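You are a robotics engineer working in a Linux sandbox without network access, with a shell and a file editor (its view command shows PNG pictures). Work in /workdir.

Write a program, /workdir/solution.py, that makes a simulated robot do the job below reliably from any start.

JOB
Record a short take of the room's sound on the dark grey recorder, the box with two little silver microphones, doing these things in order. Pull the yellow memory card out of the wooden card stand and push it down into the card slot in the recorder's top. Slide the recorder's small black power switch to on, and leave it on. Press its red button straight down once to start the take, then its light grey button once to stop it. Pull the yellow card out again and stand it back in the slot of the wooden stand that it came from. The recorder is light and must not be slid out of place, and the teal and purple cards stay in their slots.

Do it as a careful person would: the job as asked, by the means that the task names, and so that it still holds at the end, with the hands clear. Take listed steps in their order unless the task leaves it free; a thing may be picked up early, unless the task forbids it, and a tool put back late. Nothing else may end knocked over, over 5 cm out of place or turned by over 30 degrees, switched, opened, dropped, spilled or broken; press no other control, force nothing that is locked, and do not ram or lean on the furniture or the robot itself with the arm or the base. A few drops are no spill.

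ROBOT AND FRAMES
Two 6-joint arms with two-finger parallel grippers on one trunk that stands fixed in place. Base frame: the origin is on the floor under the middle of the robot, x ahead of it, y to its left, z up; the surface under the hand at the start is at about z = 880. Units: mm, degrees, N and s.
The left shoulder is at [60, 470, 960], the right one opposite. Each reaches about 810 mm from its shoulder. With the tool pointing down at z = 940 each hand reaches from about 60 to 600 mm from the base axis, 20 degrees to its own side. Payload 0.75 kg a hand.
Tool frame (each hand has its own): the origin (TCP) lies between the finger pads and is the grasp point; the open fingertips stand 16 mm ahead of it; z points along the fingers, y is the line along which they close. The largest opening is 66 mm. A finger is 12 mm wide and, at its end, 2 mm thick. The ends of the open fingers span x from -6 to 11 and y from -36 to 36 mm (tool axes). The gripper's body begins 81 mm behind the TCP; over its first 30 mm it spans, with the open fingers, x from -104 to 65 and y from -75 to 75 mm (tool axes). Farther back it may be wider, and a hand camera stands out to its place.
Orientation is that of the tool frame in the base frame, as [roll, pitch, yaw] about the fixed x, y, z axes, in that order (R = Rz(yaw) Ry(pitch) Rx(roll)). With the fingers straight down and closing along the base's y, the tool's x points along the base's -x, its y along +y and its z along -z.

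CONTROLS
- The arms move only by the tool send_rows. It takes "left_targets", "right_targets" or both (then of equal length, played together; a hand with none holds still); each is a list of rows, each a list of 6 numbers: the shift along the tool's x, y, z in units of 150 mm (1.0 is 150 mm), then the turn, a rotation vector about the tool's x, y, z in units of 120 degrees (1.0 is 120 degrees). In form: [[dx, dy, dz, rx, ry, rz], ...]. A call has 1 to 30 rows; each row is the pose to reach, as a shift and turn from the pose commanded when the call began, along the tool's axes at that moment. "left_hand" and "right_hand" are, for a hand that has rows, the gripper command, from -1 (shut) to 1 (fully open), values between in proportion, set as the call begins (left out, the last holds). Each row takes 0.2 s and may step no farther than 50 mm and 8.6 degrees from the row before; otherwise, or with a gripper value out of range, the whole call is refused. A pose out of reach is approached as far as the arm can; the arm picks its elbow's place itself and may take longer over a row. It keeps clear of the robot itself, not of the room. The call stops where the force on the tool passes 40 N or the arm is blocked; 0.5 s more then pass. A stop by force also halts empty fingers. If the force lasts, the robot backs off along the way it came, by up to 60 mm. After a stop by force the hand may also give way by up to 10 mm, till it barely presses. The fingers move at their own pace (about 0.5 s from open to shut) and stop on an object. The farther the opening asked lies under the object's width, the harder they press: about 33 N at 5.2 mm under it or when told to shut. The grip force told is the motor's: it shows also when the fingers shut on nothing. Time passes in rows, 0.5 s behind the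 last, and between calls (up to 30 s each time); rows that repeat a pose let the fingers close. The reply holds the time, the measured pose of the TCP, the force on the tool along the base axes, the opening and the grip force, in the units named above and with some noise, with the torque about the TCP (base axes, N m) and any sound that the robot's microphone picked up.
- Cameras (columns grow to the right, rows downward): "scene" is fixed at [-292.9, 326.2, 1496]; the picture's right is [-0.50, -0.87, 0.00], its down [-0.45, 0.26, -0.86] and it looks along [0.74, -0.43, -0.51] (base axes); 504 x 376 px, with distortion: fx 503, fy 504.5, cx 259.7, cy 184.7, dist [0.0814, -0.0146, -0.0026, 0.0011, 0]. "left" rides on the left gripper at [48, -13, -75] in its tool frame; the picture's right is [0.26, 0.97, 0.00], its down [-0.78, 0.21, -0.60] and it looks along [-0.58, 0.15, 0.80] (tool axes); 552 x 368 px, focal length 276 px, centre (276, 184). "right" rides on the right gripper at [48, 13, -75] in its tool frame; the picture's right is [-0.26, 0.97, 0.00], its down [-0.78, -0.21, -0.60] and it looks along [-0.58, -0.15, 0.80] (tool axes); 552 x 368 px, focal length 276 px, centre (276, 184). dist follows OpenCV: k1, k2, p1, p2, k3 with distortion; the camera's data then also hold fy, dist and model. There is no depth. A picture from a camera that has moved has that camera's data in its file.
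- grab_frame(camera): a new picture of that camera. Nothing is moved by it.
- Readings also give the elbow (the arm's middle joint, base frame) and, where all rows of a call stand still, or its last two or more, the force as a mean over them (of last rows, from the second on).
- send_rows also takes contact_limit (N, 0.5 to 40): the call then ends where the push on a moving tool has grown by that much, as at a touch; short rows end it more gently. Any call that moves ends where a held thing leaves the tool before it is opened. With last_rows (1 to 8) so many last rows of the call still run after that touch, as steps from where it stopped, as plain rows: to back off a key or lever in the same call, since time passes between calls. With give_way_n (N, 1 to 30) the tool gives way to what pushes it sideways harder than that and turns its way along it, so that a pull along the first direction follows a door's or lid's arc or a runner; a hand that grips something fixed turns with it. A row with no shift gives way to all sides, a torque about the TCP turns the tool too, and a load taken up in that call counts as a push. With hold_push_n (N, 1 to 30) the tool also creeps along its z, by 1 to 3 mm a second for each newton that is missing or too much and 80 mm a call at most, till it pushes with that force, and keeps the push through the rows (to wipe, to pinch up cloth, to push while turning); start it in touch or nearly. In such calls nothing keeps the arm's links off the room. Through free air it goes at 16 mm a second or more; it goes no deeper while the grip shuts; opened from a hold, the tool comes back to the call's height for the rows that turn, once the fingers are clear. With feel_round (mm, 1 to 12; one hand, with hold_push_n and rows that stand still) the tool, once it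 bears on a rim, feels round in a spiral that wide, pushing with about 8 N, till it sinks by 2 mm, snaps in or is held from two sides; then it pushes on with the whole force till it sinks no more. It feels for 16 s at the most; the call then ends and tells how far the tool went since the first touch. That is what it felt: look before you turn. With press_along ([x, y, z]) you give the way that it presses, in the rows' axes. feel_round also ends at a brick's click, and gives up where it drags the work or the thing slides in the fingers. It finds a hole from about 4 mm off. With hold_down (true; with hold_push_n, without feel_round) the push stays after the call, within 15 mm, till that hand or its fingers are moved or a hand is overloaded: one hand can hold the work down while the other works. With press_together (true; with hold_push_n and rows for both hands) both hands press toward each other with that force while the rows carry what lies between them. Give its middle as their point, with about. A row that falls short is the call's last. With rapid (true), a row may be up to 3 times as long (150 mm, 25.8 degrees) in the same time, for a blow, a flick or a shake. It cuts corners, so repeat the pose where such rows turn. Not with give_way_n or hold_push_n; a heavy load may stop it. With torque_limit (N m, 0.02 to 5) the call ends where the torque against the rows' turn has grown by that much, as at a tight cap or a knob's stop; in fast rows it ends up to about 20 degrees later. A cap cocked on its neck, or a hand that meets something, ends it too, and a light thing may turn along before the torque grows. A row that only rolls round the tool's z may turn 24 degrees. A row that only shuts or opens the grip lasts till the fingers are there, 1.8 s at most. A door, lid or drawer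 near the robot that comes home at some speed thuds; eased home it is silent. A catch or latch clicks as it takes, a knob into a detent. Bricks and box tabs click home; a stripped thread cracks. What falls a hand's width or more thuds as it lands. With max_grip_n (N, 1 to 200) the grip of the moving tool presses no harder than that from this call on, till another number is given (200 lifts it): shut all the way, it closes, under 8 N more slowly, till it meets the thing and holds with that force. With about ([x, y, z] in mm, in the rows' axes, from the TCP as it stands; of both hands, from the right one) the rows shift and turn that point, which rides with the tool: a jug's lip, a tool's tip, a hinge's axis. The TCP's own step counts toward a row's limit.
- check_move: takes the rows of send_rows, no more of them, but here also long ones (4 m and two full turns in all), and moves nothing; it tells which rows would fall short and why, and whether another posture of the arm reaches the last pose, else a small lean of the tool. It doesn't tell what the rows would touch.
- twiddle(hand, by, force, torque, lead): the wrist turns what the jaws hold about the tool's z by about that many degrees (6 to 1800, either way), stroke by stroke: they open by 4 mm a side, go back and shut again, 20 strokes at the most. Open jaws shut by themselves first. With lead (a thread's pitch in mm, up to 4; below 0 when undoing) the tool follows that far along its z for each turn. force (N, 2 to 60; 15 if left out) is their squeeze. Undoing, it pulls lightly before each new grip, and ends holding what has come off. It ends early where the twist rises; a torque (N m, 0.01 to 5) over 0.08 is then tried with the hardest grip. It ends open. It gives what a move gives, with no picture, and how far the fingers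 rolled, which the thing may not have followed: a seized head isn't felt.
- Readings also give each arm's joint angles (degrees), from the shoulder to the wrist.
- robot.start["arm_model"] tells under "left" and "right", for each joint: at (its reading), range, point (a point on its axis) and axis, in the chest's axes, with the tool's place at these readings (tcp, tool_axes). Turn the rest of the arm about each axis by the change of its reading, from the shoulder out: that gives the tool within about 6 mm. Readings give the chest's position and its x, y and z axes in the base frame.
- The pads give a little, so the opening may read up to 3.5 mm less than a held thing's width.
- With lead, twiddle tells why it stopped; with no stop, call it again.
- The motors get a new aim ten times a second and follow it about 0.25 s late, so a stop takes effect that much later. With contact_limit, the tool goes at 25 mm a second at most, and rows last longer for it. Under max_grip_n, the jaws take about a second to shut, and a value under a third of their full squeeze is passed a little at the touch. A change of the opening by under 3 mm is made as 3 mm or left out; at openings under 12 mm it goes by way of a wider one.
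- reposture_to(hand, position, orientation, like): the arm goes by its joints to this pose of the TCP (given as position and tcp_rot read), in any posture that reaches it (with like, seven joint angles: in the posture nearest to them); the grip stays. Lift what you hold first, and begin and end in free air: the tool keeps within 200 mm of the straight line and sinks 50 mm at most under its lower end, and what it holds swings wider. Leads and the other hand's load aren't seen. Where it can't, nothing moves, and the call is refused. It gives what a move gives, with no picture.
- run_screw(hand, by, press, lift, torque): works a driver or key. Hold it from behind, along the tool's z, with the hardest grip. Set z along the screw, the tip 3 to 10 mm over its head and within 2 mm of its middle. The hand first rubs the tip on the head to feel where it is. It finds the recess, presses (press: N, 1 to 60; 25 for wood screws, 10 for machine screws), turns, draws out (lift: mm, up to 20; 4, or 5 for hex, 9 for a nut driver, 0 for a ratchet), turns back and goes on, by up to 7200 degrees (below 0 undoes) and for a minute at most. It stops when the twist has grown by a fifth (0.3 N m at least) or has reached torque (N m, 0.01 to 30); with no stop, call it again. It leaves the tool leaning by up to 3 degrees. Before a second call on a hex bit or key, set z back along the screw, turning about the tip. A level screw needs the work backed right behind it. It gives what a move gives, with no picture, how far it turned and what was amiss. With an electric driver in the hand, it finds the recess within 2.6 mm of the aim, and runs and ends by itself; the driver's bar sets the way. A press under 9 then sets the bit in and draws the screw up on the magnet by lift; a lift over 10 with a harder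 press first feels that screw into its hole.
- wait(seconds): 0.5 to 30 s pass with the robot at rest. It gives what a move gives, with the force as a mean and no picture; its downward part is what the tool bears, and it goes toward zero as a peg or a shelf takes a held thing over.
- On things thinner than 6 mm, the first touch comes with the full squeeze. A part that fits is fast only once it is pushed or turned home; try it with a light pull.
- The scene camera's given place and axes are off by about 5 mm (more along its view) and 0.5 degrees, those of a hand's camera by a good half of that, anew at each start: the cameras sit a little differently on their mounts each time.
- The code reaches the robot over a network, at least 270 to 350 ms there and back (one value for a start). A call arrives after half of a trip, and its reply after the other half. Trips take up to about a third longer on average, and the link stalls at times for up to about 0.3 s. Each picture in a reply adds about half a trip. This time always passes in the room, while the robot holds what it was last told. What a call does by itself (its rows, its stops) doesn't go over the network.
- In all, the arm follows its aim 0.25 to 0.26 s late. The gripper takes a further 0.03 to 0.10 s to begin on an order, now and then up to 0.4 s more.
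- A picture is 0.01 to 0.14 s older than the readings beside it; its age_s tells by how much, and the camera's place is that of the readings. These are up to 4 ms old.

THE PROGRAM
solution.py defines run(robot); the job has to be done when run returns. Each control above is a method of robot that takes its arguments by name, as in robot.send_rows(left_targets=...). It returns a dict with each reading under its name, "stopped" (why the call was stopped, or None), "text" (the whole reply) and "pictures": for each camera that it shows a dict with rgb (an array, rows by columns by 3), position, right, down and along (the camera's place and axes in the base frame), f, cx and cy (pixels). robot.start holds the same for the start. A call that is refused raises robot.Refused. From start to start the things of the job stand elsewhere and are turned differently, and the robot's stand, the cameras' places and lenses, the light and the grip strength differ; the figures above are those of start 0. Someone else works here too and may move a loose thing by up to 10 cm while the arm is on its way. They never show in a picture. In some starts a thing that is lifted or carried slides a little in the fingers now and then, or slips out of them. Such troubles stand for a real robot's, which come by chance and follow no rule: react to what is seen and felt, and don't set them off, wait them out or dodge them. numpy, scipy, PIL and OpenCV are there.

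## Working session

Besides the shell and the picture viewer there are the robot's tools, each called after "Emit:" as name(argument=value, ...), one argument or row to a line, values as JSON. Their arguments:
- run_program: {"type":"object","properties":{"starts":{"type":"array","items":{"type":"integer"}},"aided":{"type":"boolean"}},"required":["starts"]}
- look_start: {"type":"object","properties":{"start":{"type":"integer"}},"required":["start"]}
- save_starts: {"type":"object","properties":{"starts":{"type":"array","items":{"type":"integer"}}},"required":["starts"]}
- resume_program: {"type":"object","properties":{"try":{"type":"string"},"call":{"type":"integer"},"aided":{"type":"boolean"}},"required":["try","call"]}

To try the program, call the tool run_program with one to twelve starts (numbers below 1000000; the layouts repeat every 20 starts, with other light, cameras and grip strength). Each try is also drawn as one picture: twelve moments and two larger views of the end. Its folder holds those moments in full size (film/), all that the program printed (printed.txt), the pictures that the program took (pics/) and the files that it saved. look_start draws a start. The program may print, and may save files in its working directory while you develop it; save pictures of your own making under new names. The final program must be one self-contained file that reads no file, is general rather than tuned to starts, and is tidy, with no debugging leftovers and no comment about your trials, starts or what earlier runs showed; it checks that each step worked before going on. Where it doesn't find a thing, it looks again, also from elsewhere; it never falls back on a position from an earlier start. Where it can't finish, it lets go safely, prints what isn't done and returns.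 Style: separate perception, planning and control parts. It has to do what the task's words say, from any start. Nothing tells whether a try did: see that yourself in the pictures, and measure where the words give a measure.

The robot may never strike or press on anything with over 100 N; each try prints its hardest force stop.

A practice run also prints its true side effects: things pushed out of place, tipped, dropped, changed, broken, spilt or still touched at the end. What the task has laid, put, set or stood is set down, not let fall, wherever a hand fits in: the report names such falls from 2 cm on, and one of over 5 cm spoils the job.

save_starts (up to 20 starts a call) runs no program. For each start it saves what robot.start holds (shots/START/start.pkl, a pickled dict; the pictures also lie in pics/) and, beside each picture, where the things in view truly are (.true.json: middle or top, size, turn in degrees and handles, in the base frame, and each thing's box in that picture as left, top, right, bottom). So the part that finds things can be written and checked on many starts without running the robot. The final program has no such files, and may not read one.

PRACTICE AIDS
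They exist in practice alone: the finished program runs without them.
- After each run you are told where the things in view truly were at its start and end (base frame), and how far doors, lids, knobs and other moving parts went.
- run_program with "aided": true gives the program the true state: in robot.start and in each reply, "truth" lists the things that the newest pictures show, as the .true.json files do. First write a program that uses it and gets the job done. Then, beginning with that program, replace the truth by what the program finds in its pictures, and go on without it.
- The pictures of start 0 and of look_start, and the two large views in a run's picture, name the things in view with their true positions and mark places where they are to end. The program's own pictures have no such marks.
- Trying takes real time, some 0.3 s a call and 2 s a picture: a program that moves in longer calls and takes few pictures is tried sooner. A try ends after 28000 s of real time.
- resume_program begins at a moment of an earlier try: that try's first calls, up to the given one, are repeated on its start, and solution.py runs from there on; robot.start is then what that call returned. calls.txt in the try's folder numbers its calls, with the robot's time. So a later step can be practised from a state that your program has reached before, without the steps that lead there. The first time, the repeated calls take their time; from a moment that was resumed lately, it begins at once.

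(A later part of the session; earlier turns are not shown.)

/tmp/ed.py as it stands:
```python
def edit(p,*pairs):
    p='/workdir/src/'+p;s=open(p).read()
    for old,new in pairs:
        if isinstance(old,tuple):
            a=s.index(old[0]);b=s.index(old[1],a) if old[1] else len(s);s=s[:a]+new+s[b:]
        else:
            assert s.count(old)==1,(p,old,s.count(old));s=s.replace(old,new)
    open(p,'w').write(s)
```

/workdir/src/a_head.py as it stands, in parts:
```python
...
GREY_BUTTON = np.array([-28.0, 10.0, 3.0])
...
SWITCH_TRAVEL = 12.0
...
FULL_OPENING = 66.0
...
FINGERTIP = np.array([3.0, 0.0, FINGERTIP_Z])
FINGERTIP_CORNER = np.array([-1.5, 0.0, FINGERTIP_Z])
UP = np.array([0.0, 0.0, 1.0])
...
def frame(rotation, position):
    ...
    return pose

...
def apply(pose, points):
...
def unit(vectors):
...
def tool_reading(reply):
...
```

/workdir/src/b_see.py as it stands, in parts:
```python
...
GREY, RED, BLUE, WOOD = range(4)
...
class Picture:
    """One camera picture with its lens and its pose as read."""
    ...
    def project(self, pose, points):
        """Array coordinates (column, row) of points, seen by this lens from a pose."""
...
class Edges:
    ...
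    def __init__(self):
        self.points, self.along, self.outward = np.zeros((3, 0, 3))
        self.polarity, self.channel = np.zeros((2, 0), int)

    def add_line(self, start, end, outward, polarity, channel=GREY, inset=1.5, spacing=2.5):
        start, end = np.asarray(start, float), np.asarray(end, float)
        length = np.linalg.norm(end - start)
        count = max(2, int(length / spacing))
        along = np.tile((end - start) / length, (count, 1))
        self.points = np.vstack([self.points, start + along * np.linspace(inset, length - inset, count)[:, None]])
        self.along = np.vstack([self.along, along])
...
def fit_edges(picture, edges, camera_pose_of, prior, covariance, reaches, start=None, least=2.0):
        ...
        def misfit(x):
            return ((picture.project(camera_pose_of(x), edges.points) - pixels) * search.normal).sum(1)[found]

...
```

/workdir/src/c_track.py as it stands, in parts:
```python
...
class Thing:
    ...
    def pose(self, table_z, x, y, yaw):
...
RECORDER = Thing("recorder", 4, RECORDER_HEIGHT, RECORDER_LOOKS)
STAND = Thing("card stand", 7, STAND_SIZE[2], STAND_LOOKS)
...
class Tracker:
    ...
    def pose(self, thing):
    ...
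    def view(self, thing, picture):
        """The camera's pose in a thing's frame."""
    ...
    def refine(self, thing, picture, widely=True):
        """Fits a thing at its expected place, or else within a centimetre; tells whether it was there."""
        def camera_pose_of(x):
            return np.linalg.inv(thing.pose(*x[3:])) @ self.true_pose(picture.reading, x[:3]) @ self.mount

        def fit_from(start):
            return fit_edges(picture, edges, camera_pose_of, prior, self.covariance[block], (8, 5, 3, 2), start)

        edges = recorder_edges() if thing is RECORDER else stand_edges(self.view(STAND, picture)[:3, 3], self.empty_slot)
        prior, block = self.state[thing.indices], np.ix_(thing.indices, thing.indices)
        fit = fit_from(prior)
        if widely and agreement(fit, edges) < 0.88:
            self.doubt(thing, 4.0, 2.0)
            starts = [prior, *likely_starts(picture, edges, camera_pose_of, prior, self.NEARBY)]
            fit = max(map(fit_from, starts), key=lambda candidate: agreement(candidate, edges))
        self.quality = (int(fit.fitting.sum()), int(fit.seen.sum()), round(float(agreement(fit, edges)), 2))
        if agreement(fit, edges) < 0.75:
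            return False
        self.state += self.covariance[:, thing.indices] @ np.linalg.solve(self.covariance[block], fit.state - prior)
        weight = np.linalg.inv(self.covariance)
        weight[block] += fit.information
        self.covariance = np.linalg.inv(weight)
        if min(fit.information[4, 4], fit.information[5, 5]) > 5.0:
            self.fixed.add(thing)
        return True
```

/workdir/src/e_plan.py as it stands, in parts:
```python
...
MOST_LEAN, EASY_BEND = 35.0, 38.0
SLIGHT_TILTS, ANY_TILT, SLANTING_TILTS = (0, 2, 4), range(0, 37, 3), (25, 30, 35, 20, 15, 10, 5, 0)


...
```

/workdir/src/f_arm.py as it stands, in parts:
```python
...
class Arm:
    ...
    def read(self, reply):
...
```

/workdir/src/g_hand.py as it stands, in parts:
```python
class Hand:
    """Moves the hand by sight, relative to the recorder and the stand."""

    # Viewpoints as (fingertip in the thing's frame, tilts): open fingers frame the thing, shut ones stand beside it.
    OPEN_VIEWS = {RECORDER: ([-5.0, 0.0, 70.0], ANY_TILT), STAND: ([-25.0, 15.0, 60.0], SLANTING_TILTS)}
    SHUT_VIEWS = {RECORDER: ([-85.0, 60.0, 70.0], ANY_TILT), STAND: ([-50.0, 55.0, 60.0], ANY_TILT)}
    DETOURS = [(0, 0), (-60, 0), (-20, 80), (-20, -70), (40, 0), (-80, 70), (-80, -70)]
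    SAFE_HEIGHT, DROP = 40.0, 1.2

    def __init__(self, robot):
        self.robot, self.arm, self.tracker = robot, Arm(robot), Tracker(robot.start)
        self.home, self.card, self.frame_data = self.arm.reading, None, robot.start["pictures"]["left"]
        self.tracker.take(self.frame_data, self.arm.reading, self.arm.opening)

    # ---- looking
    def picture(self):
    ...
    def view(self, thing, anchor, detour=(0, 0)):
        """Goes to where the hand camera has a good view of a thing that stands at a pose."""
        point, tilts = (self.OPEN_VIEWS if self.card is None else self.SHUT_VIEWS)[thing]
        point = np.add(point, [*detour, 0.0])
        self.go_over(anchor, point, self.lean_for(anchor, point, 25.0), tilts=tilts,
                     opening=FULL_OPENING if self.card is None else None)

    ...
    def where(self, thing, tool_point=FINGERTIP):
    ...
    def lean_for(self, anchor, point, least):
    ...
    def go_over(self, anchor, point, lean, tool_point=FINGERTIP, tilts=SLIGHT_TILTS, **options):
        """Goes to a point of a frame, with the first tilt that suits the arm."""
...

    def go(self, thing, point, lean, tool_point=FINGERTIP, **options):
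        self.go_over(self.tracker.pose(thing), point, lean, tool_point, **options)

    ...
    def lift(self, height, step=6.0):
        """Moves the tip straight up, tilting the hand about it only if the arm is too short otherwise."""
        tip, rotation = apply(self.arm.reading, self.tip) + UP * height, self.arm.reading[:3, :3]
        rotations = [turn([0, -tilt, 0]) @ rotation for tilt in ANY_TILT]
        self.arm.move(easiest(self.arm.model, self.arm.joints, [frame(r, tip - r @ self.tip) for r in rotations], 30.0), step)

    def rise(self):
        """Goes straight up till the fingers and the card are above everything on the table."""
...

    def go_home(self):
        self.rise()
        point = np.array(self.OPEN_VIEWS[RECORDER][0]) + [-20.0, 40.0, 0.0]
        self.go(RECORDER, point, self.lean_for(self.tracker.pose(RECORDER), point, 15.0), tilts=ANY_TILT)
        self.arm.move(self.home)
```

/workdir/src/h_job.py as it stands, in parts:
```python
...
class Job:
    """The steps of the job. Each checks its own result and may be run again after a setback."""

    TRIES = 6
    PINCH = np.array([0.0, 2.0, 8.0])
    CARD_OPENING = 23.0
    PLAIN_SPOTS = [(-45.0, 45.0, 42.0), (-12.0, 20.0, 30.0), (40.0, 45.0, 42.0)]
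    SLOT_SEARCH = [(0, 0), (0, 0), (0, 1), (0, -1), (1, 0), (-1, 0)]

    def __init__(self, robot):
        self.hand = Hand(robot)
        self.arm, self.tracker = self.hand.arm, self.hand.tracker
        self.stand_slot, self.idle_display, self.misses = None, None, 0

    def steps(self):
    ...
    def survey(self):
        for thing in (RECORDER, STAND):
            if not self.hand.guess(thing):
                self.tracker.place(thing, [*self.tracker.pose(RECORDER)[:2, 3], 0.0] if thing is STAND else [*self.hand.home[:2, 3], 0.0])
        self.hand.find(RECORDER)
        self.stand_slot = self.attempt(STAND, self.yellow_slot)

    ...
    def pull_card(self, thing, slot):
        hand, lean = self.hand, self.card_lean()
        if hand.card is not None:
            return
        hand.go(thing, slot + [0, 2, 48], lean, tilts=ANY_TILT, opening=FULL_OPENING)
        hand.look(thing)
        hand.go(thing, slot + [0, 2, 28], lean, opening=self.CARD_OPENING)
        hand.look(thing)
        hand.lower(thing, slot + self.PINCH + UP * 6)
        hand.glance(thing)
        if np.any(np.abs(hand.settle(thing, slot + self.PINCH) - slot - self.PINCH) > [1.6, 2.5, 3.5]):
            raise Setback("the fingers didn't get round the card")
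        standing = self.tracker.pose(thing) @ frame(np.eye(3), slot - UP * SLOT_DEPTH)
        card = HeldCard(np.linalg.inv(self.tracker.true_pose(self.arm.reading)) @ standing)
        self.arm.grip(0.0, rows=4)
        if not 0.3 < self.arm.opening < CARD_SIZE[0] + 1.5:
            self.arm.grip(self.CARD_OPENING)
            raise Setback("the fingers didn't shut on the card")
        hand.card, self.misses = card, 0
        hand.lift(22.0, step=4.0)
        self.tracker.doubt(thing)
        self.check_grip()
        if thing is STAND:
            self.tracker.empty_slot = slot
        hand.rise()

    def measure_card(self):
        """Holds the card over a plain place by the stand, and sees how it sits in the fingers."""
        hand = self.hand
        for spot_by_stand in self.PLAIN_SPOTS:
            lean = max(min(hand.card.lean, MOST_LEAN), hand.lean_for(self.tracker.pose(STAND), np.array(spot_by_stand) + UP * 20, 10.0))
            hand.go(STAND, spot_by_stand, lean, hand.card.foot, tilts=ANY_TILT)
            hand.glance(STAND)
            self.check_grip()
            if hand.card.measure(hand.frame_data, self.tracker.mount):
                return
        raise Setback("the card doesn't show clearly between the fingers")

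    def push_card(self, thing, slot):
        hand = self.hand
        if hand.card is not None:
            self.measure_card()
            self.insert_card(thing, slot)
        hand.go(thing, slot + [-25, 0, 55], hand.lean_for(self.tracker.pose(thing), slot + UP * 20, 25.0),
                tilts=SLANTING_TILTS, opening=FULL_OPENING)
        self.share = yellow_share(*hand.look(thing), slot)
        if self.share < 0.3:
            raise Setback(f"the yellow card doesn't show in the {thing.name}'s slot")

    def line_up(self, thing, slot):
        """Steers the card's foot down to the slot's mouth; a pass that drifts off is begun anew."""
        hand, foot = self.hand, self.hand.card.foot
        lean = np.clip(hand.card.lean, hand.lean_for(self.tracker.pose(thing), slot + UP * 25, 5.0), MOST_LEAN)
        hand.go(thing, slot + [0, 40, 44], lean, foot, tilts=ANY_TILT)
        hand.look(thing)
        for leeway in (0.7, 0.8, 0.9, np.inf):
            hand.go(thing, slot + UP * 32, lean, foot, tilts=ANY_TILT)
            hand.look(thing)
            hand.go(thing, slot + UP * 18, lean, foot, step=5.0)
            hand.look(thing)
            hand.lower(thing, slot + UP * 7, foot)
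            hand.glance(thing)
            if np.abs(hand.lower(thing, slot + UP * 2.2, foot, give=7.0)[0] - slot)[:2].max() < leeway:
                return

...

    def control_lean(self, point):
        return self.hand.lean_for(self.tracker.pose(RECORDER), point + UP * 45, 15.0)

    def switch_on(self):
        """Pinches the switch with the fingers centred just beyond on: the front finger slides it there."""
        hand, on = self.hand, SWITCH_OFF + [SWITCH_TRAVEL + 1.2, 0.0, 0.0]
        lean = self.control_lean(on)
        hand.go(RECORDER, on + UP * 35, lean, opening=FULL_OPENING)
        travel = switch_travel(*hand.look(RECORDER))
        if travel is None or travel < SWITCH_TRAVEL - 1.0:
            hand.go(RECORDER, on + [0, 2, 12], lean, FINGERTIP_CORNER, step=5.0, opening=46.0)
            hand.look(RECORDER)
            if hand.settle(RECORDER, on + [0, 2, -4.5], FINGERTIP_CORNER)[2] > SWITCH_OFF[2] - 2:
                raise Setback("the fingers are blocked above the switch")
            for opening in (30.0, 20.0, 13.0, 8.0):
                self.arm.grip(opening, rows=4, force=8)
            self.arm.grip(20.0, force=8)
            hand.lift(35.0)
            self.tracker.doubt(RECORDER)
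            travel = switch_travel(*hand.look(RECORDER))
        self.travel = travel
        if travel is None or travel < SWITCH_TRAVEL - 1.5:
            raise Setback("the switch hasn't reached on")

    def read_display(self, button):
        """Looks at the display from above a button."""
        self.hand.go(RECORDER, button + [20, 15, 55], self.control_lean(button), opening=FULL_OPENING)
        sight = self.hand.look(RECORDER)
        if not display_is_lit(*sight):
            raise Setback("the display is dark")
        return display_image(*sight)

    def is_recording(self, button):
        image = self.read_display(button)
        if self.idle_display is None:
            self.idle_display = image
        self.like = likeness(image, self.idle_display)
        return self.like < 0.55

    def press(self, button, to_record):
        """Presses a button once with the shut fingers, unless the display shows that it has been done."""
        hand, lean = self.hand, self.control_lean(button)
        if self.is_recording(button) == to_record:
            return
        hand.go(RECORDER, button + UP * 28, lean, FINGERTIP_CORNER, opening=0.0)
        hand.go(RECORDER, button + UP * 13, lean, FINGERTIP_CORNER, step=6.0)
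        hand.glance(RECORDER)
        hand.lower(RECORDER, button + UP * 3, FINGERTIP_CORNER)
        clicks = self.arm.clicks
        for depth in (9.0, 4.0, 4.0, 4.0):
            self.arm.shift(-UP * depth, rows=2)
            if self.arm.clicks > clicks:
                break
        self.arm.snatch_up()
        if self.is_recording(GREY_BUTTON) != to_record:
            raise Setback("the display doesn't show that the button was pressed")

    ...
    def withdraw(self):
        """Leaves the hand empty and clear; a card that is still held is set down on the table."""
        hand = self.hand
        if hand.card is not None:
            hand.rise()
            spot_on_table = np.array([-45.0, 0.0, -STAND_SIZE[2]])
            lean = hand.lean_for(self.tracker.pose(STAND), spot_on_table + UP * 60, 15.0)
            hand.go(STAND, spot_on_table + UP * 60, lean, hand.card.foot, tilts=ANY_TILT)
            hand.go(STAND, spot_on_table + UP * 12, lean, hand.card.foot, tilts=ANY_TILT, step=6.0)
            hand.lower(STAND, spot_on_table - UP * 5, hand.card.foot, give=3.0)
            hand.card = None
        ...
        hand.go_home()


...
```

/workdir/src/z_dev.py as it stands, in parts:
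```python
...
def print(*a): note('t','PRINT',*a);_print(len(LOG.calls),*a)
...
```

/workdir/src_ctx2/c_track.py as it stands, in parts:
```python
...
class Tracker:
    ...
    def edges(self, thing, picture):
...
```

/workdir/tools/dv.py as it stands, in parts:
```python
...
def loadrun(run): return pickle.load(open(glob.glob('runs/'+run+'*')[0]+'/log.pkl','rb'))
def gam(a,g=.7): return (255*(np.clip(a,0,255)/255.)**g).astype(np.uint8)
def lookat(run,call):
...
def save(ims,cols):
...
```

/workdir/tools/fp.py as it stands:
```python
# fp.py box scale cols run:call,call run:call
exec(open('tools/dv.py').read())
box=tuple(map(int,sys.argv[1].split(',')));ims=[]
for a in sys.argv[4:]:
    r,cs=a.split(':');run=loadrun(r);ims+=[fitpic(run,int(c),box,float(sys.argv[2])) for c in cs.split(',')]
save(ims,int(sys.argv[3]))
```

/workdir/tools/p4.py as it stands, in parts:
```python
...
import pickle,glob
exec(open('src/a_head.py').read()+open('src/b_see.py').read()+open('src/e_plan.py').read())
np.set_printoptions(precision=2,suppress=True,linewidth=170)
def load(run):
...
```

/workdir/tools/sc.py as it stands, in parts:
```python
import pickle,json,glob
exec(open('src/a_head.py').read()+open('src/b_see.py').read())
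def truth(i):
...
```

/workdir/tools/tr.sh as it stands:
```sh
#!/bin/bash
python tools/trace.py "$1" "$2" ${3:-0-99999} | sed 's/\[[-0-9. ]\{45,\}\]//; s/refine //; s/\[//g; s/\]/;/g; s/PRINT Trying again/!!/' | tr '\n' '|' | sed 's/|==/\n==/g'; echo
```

View /workdir/pics/a.png

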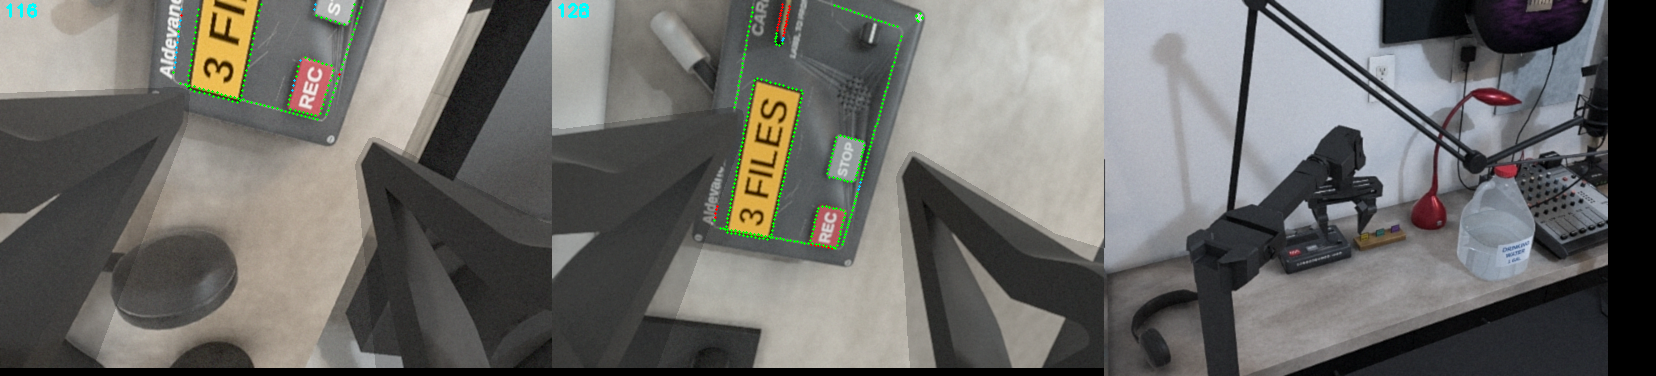

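```bash
cd /workdir; python - <<'E'
import cv2,numpy as np
a=cv2.imread('runs/018_start11/film/10_164s.png');print(a.shape)
b=cv2.imread('runs/018_start11/film.png')
cv2.imwrite('pics/a.png',b[-400:])
E
ls shots/11 shots/11/pics; python - <<'E'
import json
d=json.load(open('/workdir/shots/11/pics/000_scene.true.json'))
d=d if isinstance(d,list) else d.get('things',d)
print([(t['name'],t.get('centre',t.get('top'))) for t in d if 'knob' not in t['name'] and 'fader' not in t['name']])
E
```

```text
(400, 640, 3)
shots/11:
pics
start.pkl

shots/11/pics:
000_left.json
000_left.png
000_left.true.json
000_right.json
000_right.png
000_right.true.json
000_scene.json
000_scene.png
000_scene.true.json
[('memory card', [500.0, 45.0, 902.0]), ("recorder's card slot", [545.0, 125.0, 906.0]), ('recorder power switch', [486.0, 120.0, 923.0]), ("recorder's red button", [492.0, 235.0, 920.0]), ("recorder's grey button", [492.0, 190.0, 920.0]), ("card stand's left slot", [500.0, 45.0, 886.0]), ('lid', [380.0, -744.0, 1058.0]), ('guitar lead', [520.0, -459.0, 1152.0]), ('mixer power switch', [456.0, -598.0, 964.0]), ('phantom power switch', [454.0, -566.0, 964.0])]
```

View /workdir/pics/a.png

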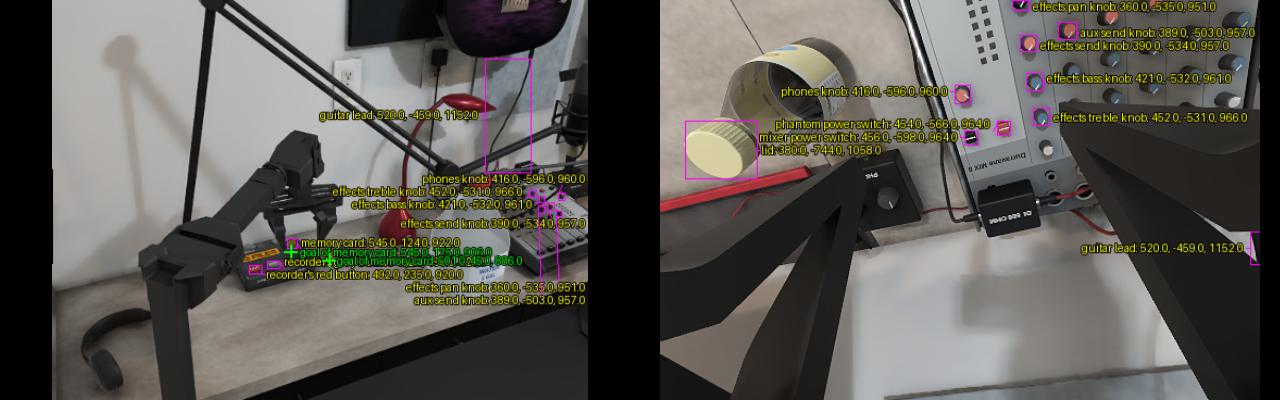

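```bash
cd /workdir; python - <<'E'
exec(open('tools/dv.py').read())
r=loadrun('018_start11');s,c,n=r
ims=[]
for call in (4,128):
    K,P,th=lookat(r,call);ims.append(cv2.resize(gam(P.rgb),None,fx=1.4,fy=1.4))
a=gam(s['pictures']['left']['rgb']);ims.append(cv2.resize(a,None,fx=1.4,fy=1.4))
a=gam(s['pictures']['scene']['rgb']);ims.append(cv2.resize(a,None,fx=1.4,fy=1.4))
save(ims,2)
E
```

```text
(no output)
```

View /workdir/pics/a.png

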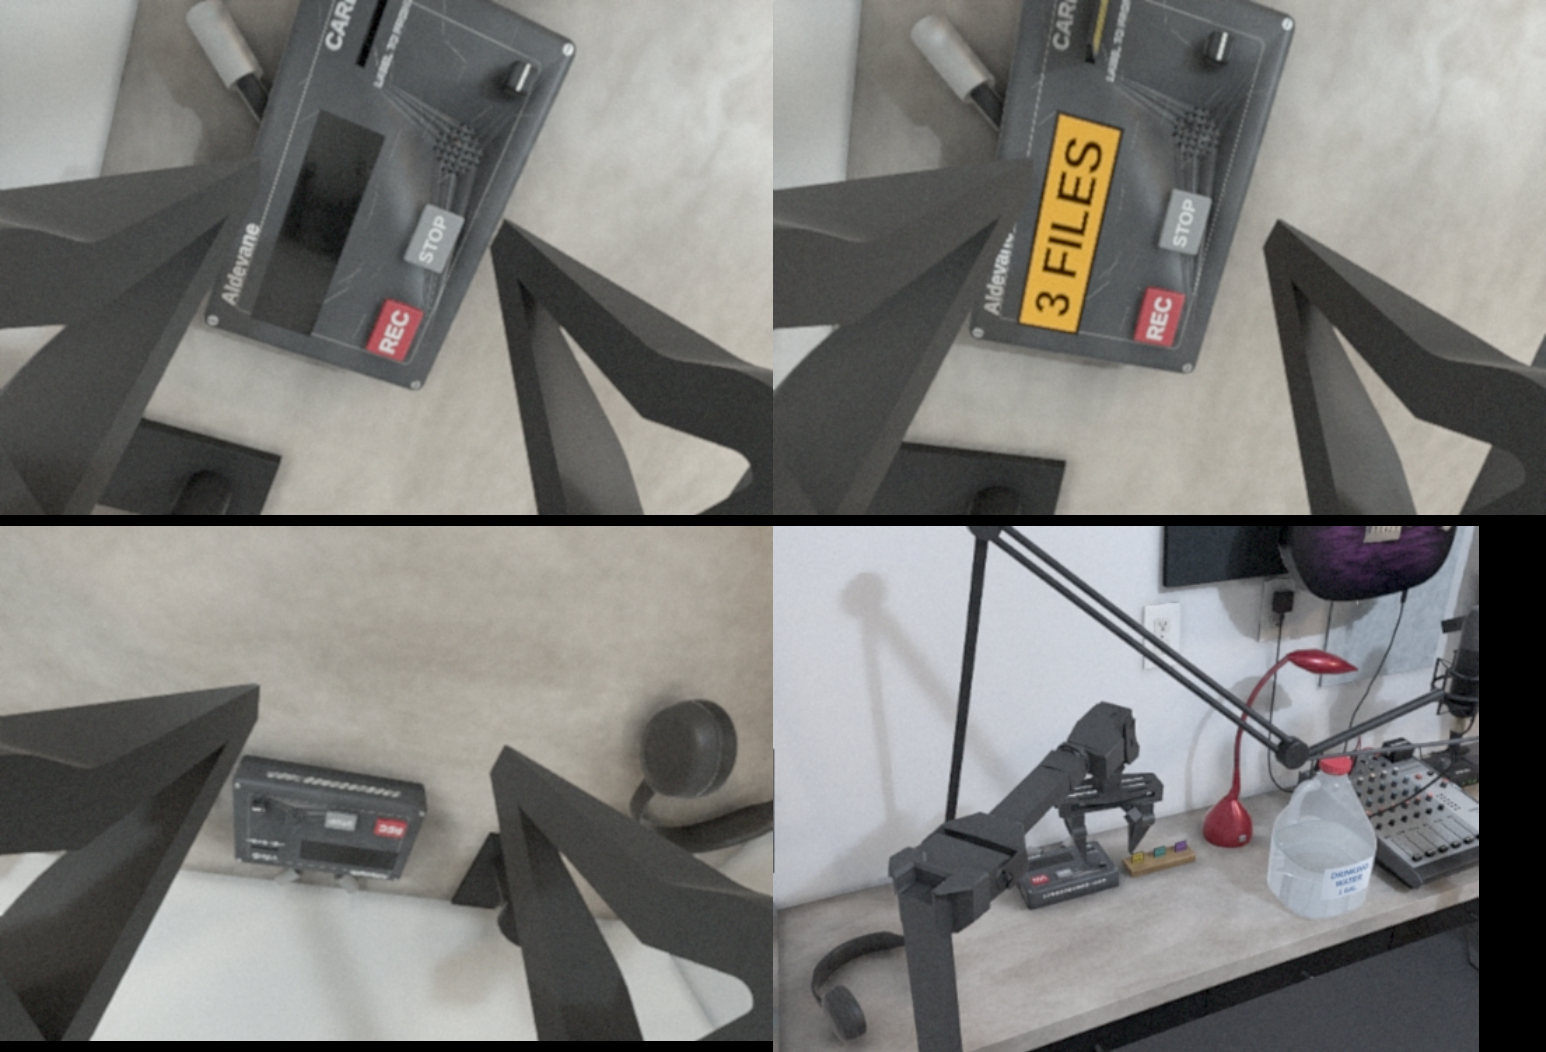

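```bash
cd /workdir; python - <<'E'
exec(open('tools/dv.py').read())
r=loadrun('018_start11');s,c,n=r
K,P,th=lookat(r,128);v=frame(np.eye(3),[520,180,918])@K.view(RECORDER,P)
def ray(P,v,px):
    d=v[:3,:3]@np.r_[(np.array(px)-P.centre)/P.focal,1];return v[:3,3],d/np.linalg.norm(d)
for px,z in(((209,329),888),((100,318),888),((160,366),888),((160,366),920)):
    o,d=ray(P,v,px);print(px,o+d*(z-o[2])/d[2])
S=Picture(s['pictures']['scene'])
for px in ((126,210),(138,110),(151,7)):
    o,d=ray(S,S.pose,px);print(px,[ (o+d*(x-o[0])/d[0]).round() for x in (560,580,600)])
for i in (126,129,132,135):
    T=tool_reading(c[i-1][2]);print(i,apply(T,[[0,0,16],[-104,-75,-100],[-104,75,-100],[0,0,-200]]).round().tolist(), len(c[i-1][1]['left_targets']))
# second view for the post: other starts
for run in ('018_start7','017_start17','017_start4'):
    s2=loadrun(run)[0];S=Picture(s2['pictures']['scene']);print(run,S.pose[:3,3])
E
python - <<'E'
import json,glob
for i in range(20):
    d=json.load(open(f'/workdir/shots/{i}/pics/000_right.true.json'));d=d if isinstance(d,list) else d.get('things',d)
    e=json.load(open(f'/workdir/shots/{i}/pics/000_scene.true.json'));e=e if isinstance(e,list) else e.get('things',e)
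    T={t['name']:t.get('centre',t.get('top')) for t in d+e}
    off=T['lid'][0]-380 if 'lid' in T else T['effects pan knob'][0]-360
    yo=T['lid'][1]+744 if 'lid' in T else T['effects pan knob'][1]+535
    b=T.get("recorder's red button");print(i,off,yo,b and (b[0],b[0]-off,b[1]),end=' | ')
E
```

```text
(209, 329) [516.26 344.22 888.  ]
(100, 318) [598.97 345.91 888.  ]
(160, 366) [548.46 384.6  888.  ]
(160, 366) [545.37 350.66 920.  ]
(126, 210) [array([ 560.,  359., 1035.]), array([ 580.,  356., 1023.]), array([ 600.,  354., 1011.])]
(138, 110) [array([ 560.,  303., 1271.]), array([ 580.,  300., 1264.]), array([ 600.,  296., 1256.])]
(151, 7) [array([ 560.,  253., 1478.]), array([ 580.,  249., 1474.]), array([ 600.,  244., 1471.])]
126 [[491.0, 212.0, 972.0], [581.0, 342.0, 1041.0], [432.0, 352.0, 1053.0], [512.0, 281.0, 1175.0]] 8
129 [[500.0, 206.0, 977.0], [586.0, 341.0, 1041.0], [437.0, 349.0, 1051.0], [517.0, 285.0, 1177.0]] 5
132 [[503.0, 204.0, 980.0], [588.0, 341.0, 1042.0], [439.0, 348.0, 1051.0], [518.0, 287.0, 1179.0]] 5
135 [[502.0, 205.0, 977.0], [587.0, 342.0, 1040.0], [437.0, 348.0, 1050.0], [518.0, 286.0, 1177.0]] 5
018_start7 [ 438.9 -789.2 1686.3]
017_start17 [ 386.3  393.2 1750.3]
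017_start4 [ 385.6  429.8 1732.9]
0 50.0 50.0 (416.0, 366.0, 285.0) | 1 50.0 0.0 (435.0, 385.0, 235.0) | 2 0.0 0.0 (268.0, 268.0, 235.0) | 3 0.0 0.0 (427.0, 427.0, 235.0) | 4 100.0 0.0 (468.0, 368.0, 235.0) | 5 100.0 0.0 (351.0, 251.0, 235.0) | 6 50.0 0.0 (362.0, 312.0, 301.0) | 7 100.0 0.0 (535.0, 435.0, 235.0) | 8 50.0 0.0 (428.0, 378.0, 235.0) | 9 50.0 0.0 (362.0, 312.0, 305.0) | 10 0.0 0.0 (312.0, 312.0, 300.0) | 11 0.0 0.0 (492.0, 492.0, 235.0) | 12 100.0 0.0 (444.0, 344.0, 235.0) | 13 0.0 0.0 (454.0, 454.0, 235.0) | 14 50.0 50.0 (362.0, 312.0, 349.0) | 15 0.0 50.0 (479.0, 479.0, 285.0) | 16 100.0 0.0 (476.0, 376.0, 235.0) | 17 50.0 0.0 (518.0, 468.0, 235.0) | 18 0.0 50.0 (480.0, 480.0, 285.0) | 19 0.0 0.0 (273.0, 273.0, 235.0) | 
```

```bash
cd /workdir; python - <<'E'
import cv2,numpy as np,glob
ims=[]
for f in ['runs/018_start11/film/09_139s.png','runs/018_start11/film/10_164s.png']+sorted(glob.glob('runs/017_start17/film/*'))[6:7]+sorted(glob.glob('runs/018_start7/film/*'))[7:8]:
    a=cv2.imread(f);ims.append((255*(a/255.)**.6).astype(np.uint8));print(f,a.shape)
cv2.imwrite('pics/a.png',np.vstack([np.hstack(ims[:2]),np.hstack(ims[2:])]))
E
```

```text
runs/018_start11/film/09_139s.png (400, 640, 3)
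runs/018_start11/film/10_164s.png (400, 640, 3)
runs/017_start17/film/06_144s.png (400, 640, 3)
runs/018_start7/film/07_158s.png (400, 640, 3)
```

View /workdir/pics/a.png

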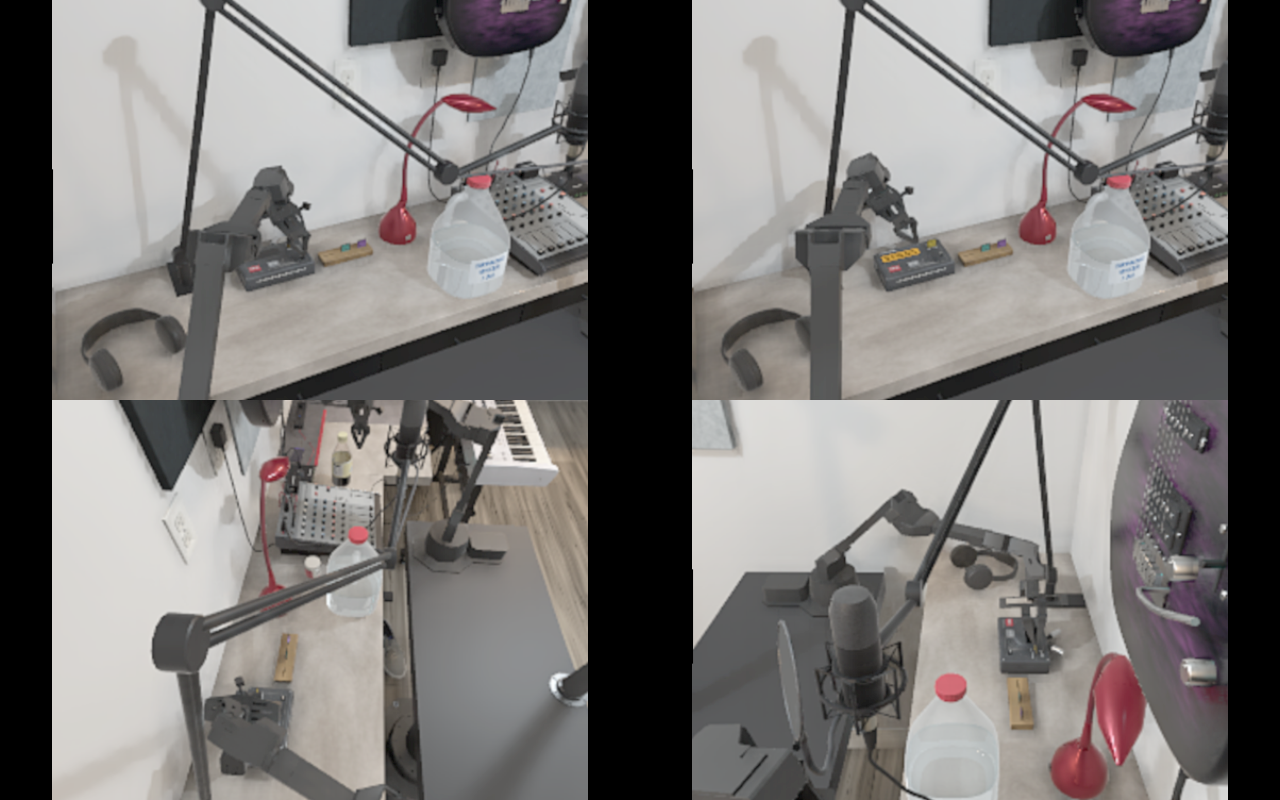

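```bash
cd /workdir; python - <<'E'
exec(open('tools/dv.py').read())
A=[];b=[]
for run,off,pp in(('018_start11',0,((126,210),(151,7))),('017_start17',50,((121,255),(144,375))),('018_start7',100,((323,0),(338,183)))):
    S=Picture(loadrun(run)[0]['pictures']['scene']);o=S.pose[:3,3]-[off,0,0]
    d=[S.pose[:3,:3]@np.r_[cv2.undistortPoints(np.array([[p]],float),np.array([[S.focal[0],0,S.centre[0]],[0,S.focal[1],S.centre[1]],[0,0,1]]),np.array(S.distortion if S.distortion is not None else [0]*5,float))[0,0],1] for p in pp]
    nrm=unit(np.cross(*d));A.append(nrm);b.append(nrm@o)
A=np.array(A);b=np.array(b)
for z in (900,950,1000,1050,1100,1200,1300,1450):
    x,res=np.linalg.lstsq(A[:,:2],b-A[:,2]*z,rcond=None)[:2];print(z,x,np.sqrt(res))
E
```

```text
900 [558.57 391.35] [1.73]
950 [550.12 381.79] [2.33]
1000 [541.67 372.23] [2.93]
1050 [533.22 362.67] [3.53]
1100 [524.77 353.11] [4.13]
1200 [507.88 334.  ] [5.33]
1300 [490.98 314.88] [6.52]
1450 [465.64 286.21] [8.32]
```

```bash
cd /workdir; python tools/mouth.py 018; python tools/moved.py 018; tools/tr.sh 018_start8 'refine|PRINT' 166-192;tools/tr.sh 018_start7 'lower|PRINT' 30-125; python tools/fp.py 130,0,430,300 1.25 4 018_start8:172,174,181,186 2>&1 | tail -1
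```

```text
018_start10 R61 e0.5,0.6,1.2 t0,1,2/1 | R66 e-0.6,-0.3,-5.1 t0,0,-5/1 | S193 e-0.1,-0.0,2.2 t0,0,3/0 | S198 e0.1,0.2,-4.9 t1,1,-4/1
018_start11 R62 e1.0,-0.4,3.2 t1,-1,4/0! | R80 e-0.0,0.1,2.3 t0,0,2/1 | R84 e-0.8,0.6,-4.8 t-1,1,-5/1
018_start6 R63 e0.0,-0.4,2.2 t0,0,3/1 | R68 e0.2,-0.0,-4.1 t0,0,-3/1 | S187 e0.2,0.2,2.3 t0,0,3/1 | S192 e0.1,-0.8,-4.0 t0,-1,-4/1
018_start7 R50 e-0.7,0.1,3.4 t-1,-1,3/4 | R54 e-0.2,-0.1,0.4 t-1,-1,0/4 | R59 e0.0,-1.3,-0.5 t0,-2,-1/5! | R81 e-0.6,-0.4,2.5 t-2,0,2/4 | R88 e0.5,-0.5,-0.5 t-1,0,-1/5! | R111 e-0.7,0.4,-0.0 t-2,2,0/4 | R117 e0.4,-0.2,-2.8 t-1,1,-3/4! | S239 e-0.3,-0.0,0.7 t-1,0,1/1 | S245 e0.4,-0.6,-3.4 t0,0,-3/2
018_start8 R59 e-0.1,-0.4,2.8 t0,0,3/0 | R64 e-0.9,0.2,-3.5 t-1,0,-3/0 | S207 e0.4,0.5,0.1 t1,1,0/1 | S208 e-1.7,1.0,-3.7 t0,1,-3/1
018_start9 R68 e0.0,0.0,2.6 t0,0,3/0 | R73 e0.4,0.0,-4.2 t0,0,-4/0
018_start10 S34-35:-3,0,1 R119-120:1,-1,0 S201-202:1,0,0
018_start11 S32-33:1,0,0
018_start6 R132-133:1,-1,0 R162-163:-1,0,0 S196-197:1,0,0 S198-199:-1,0,0 S202-203:1,0,0
018_start7 R131-132:-1,2,0
018_start8 R167-168:0,-1,0 S207-208:-1,0,0 S212-213:1,0,0 S214-215:1,0,0 S215-216:1,0,-1
018_start9 R110-111:1,0,0
== runs/018_start8 226 263.6|172 card glance True (115 115 1.0) |174 card main False (74 84 0.72) |174 !!: the card stand isn't where it was.|177 card main True (109 110 0.99) |179 card glance True (116 116 1.0) |181 card main False (71 83 0.65) |181 !!: the card stand isn't where it was.|184 card main True (109 111 0.99) |186 card glance True (117 117 1.0) |188 card main True (75 84 0.75) |190 card main True (64 69 0.96) |192 card main True (60 61 0.99) |
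== runs/018_start7 264 341.4|50 lower -0.7 0.1 3.4; 0.0|54 lower -0.2 -0.1 0.4; 0.7|59 lower 0.0 -1.3 -0.5; 5.1|59 !!: the card doesn't slip into the recorder's slot.|78 lower -0.5 -0.2 7.3; 0.3|81 lower -0.6 -0.4 2.5; 0.0|88 lower 0.5 -0.5 -0.5; 5.4|88 !!: the card doesn't slip into the recorder's slot.|108 lower 0.1 0.0 7.3; 2.0|111 lower -0.7 0.4 -0.0; 0.0|117 lower 0.4 -0.2 -2.8; 5.5|124 lower -0.3 -0.4 -9.9; 2.2|
```

View /workdir/pics/a.png

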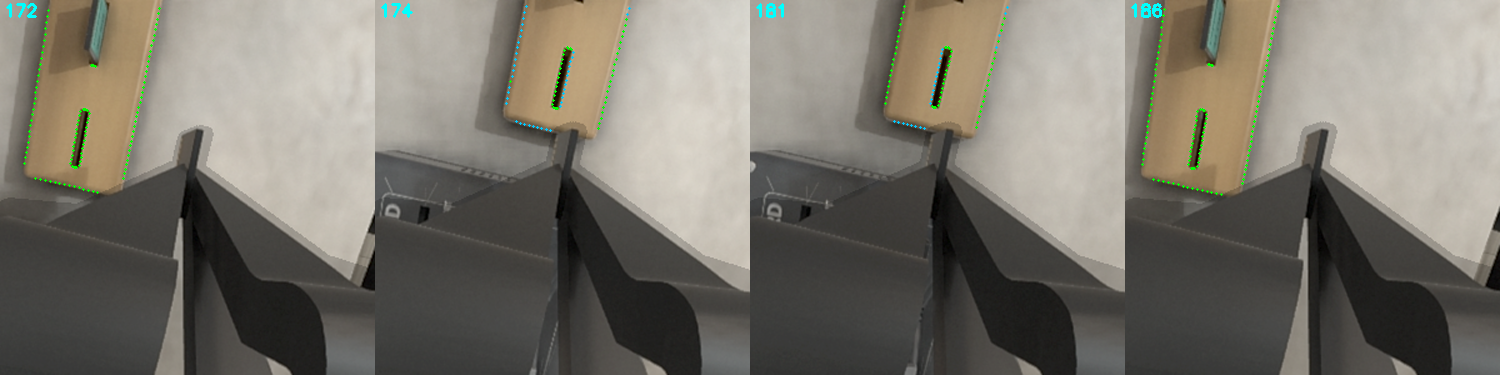

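```bash
cd /workdir; python - <<'E'
exec(open('tools/ed.py').read())
edit('b_see.py',
('''        self.polarity, self.channel = np.zeros((2, 0), int)

''','''        self.polarity, self.channel = np.zeros((2, 0), int)

    @property
    def softness(self):
        """How many pixels count as one at each point: the wood's rounded outline is less sharp."""
        return np.where(self.channel == WOOD, 2.2, 1.0)

'''),
('''            return ((picture.project(camera_pose_of(x), edges.points) - pixels) * search.normal).sum(1)[found]''',
'''            offset = ((picture.project(camera_pose_of(x), edges.points) - pixels) * search.normal).sum(1)
            return (offset / edges.softness)[found]'''))
edit('c_track.py',('min(fit.information[4, 4], fit.information[5, 5]) > 5.0','min(fit.information[4, 4], fit.information[5, 5]) > 3.0'))
edit('e_plan.py',('''SLIGHT_TILTS, ANY_TILT, SLANTING_TILTS = (0, 2, 4), range(0, 37, 3), (25, 30, 35, 20, 15, 10, 5, 0)
''','''
# Tilts of the hand towards the robot, in the order of choice. A tilt adds reach and keeps the wrist
# away from what stands behind the things; the card needs little of it, its label is seen best with much.
SLIGHT_TILTS = (0, 2, 4)
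LEAST_TILTS = range(0, 37, 3)
ROOMY_TILTS = (*range(12, 37, 3), 8, 4, 0)
SLANTING_TILTS = (25, 30, 35, 20, 15, 10, 5, 0)
'''))
edit('g_hand.py',
('([-5.0, 0.0, 70.0], ANY_TILT)','([-10.0, 0.0, 70.0], ROOMY_TILTS)'),
('([-85.0, 60.0, 70.0], ANY_TILT), STAND: ([-50.0, 55.0, 60.0], ANY_TILT)','([-80.0, 40.0, 70.0], ROOMY_TILTS), STAND: ([-50.0, 55.0, 60.0], ROOMY_TILTS)'),
('[(0, 0), (-60, 0), (-20, 80), (-20, -70), (40, 0), (-80, 70), (-80, -70)]','[(0, 0), (-60, 0), (-30, -70), (-80, 60)]'),
('for tilt in ANY_TILT]','for tilt in LEAST_TILTS]'),
('self.home, self.card, self.frame_data = self.arm.reading, None,','self.home, self.card, self.frame_data = self.arm.reading[:3, 3], None,'),
('self.lean_for(anchor, point, 25.0), tilts=tilts,','25.0, tilts=tilts,'),
(('    def go_home(self):',None),'''    def go_home(self):
        """Goes to where the hand began, turned as for work."""
        self.rise()
        self.go_over(np.eye(4), self.home, 10.0, np.zeros(3), LEAST_TILTS)


'''))
edit('h_job.py',
('[*self.hand.home[:2, 3], 0.0])\n','[*self.hand.home[:2], 0.0])\n        self.hand.go_home()\n'),
('hand.go(thing, slot + [0, 2, 48], lean, tilts=ANY_TILT','hand.go(thing, slot + [0, 2, 48], lean, tilts=LEAST_TILTS'),
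('hand.go(STAND, spot_by_stand, lean, hand.card.foot, tilts=ANY_TILT)','hand.go(STAND, spot_by_stand, lean, hand.card.foot, tilts=LEAST_TILTS)'),
('''        hand.go(thing, slot + [-25, 0, 55], hand.lean_for(self.tracker.pose(thing), slot + UP * 20, 25.0),
                tilts=SLANTING_TILTS, opening=FULL_OPENING)''','''        hand.go(thing, slot + [-25, 0, 55], 25.0, tilts=SLANTING_TILTS, opening=FULL_OPENING)'''),
('slot + [0, 40, 44], lean, foot, tilts=ANY_TILT','slot + [-8, 28, 44], lean, foot, tilts=LEAST_TILTS'),
('slot + UP * 32, lean, foot, tilts=ANY_TILT','slot + UP * 32, lean, foot, tilts=LEAST_TILTS'),
('SWITCH_TRAVEL + 1.2','SWITCH_TRAVEL + 1.8'),
('''        lean = self.control_lean(on)
''','''        lean = hand.lean_for(self.tracker.pose(RECORDER), on + UP * 45, 15.0)
'''),
('hand.go(RECORDER, on + UP * 35, lean, opening=FULL_OPENING)','hand.go(RECORDER, on + UP * 35, lean, tilts=LEAST_TILTS, opening=FULL_OPENING)'),
(('    def control_lean','    def switch_on'),''),
('travel < SWITCH_TRAVEL - 1.5','travel < SWITCH_TRAVEL - 1.2'),
('''    def read_display(self, button):
        """Looks at the display from above a button."""
        self.hand.go(RECORDER, button + [20, 15, 55], self.control_lean(button), opening=FULL_OPENING)''',
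'''    def read_display(self):
        self.hand.go(RECORDER, [-12, 15, 55], self.BUTTON_LEAN, tilts=ROOMY_TILTS, opening=FULL_OPENING)'''),
('''    def is_recording(self, button):
        image = self.read_display(button)''','''    def is_recording(self):
        image = self.read_display()'''),
('''        hand, lean = self.hand, self.control_lean(button)
        if self.is_recording(button) ==''','''        hand, lean = self.hand, self.BUTTON_LEAN
        if self.is_recording() =='''),
('FINGERTIP_CORNER, opening=0.0)','FINGERTIP_CORNER, ROOMY_TILTS, opening=0.0)'),
('button + UP * 13, lean, FINGERTIP_CORNER, step','button + UP * 13, lean, FINGERTIP_CORNER, ROOMY_TILTS, step'),
('self.is_recording(GREY_BUTTON)','self.is_recording()'),
('    CARD_OPENING = 23.0\n','    CARD_OPENING, BUTTON_LEAN = 23.0, 12.0\n'),
('''UP * 60, lean, hand.card.foot, tilts=ANY_TILT)''','''UP * 60, lean, hand.card.foot, tilts=LEAST_TILTS)'''),
('''UP * 12, lean, hand.card.foot, tilts=ANY_TILT, step''','''UP * 12, lean, hand.card.foot, tilts=LEAST_TILTS, step'''))
edit('g_hand.py',('''    def go(self, thing, point, lean, tool_point=FINGERTIP, **options):
        self.go_over(self.tracker.pose(thing), point, lean, tool_point, **options)''','''    def go(self, thing, *arguments, **options):
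        self.go_over(self.tracker.pose(thing), *arguments, **options)'''))
E
grep -n "ANY_TILT" src/*.py; tools/build.sh dev; python -c "import solution"
```

```text
1240 solution.py
```

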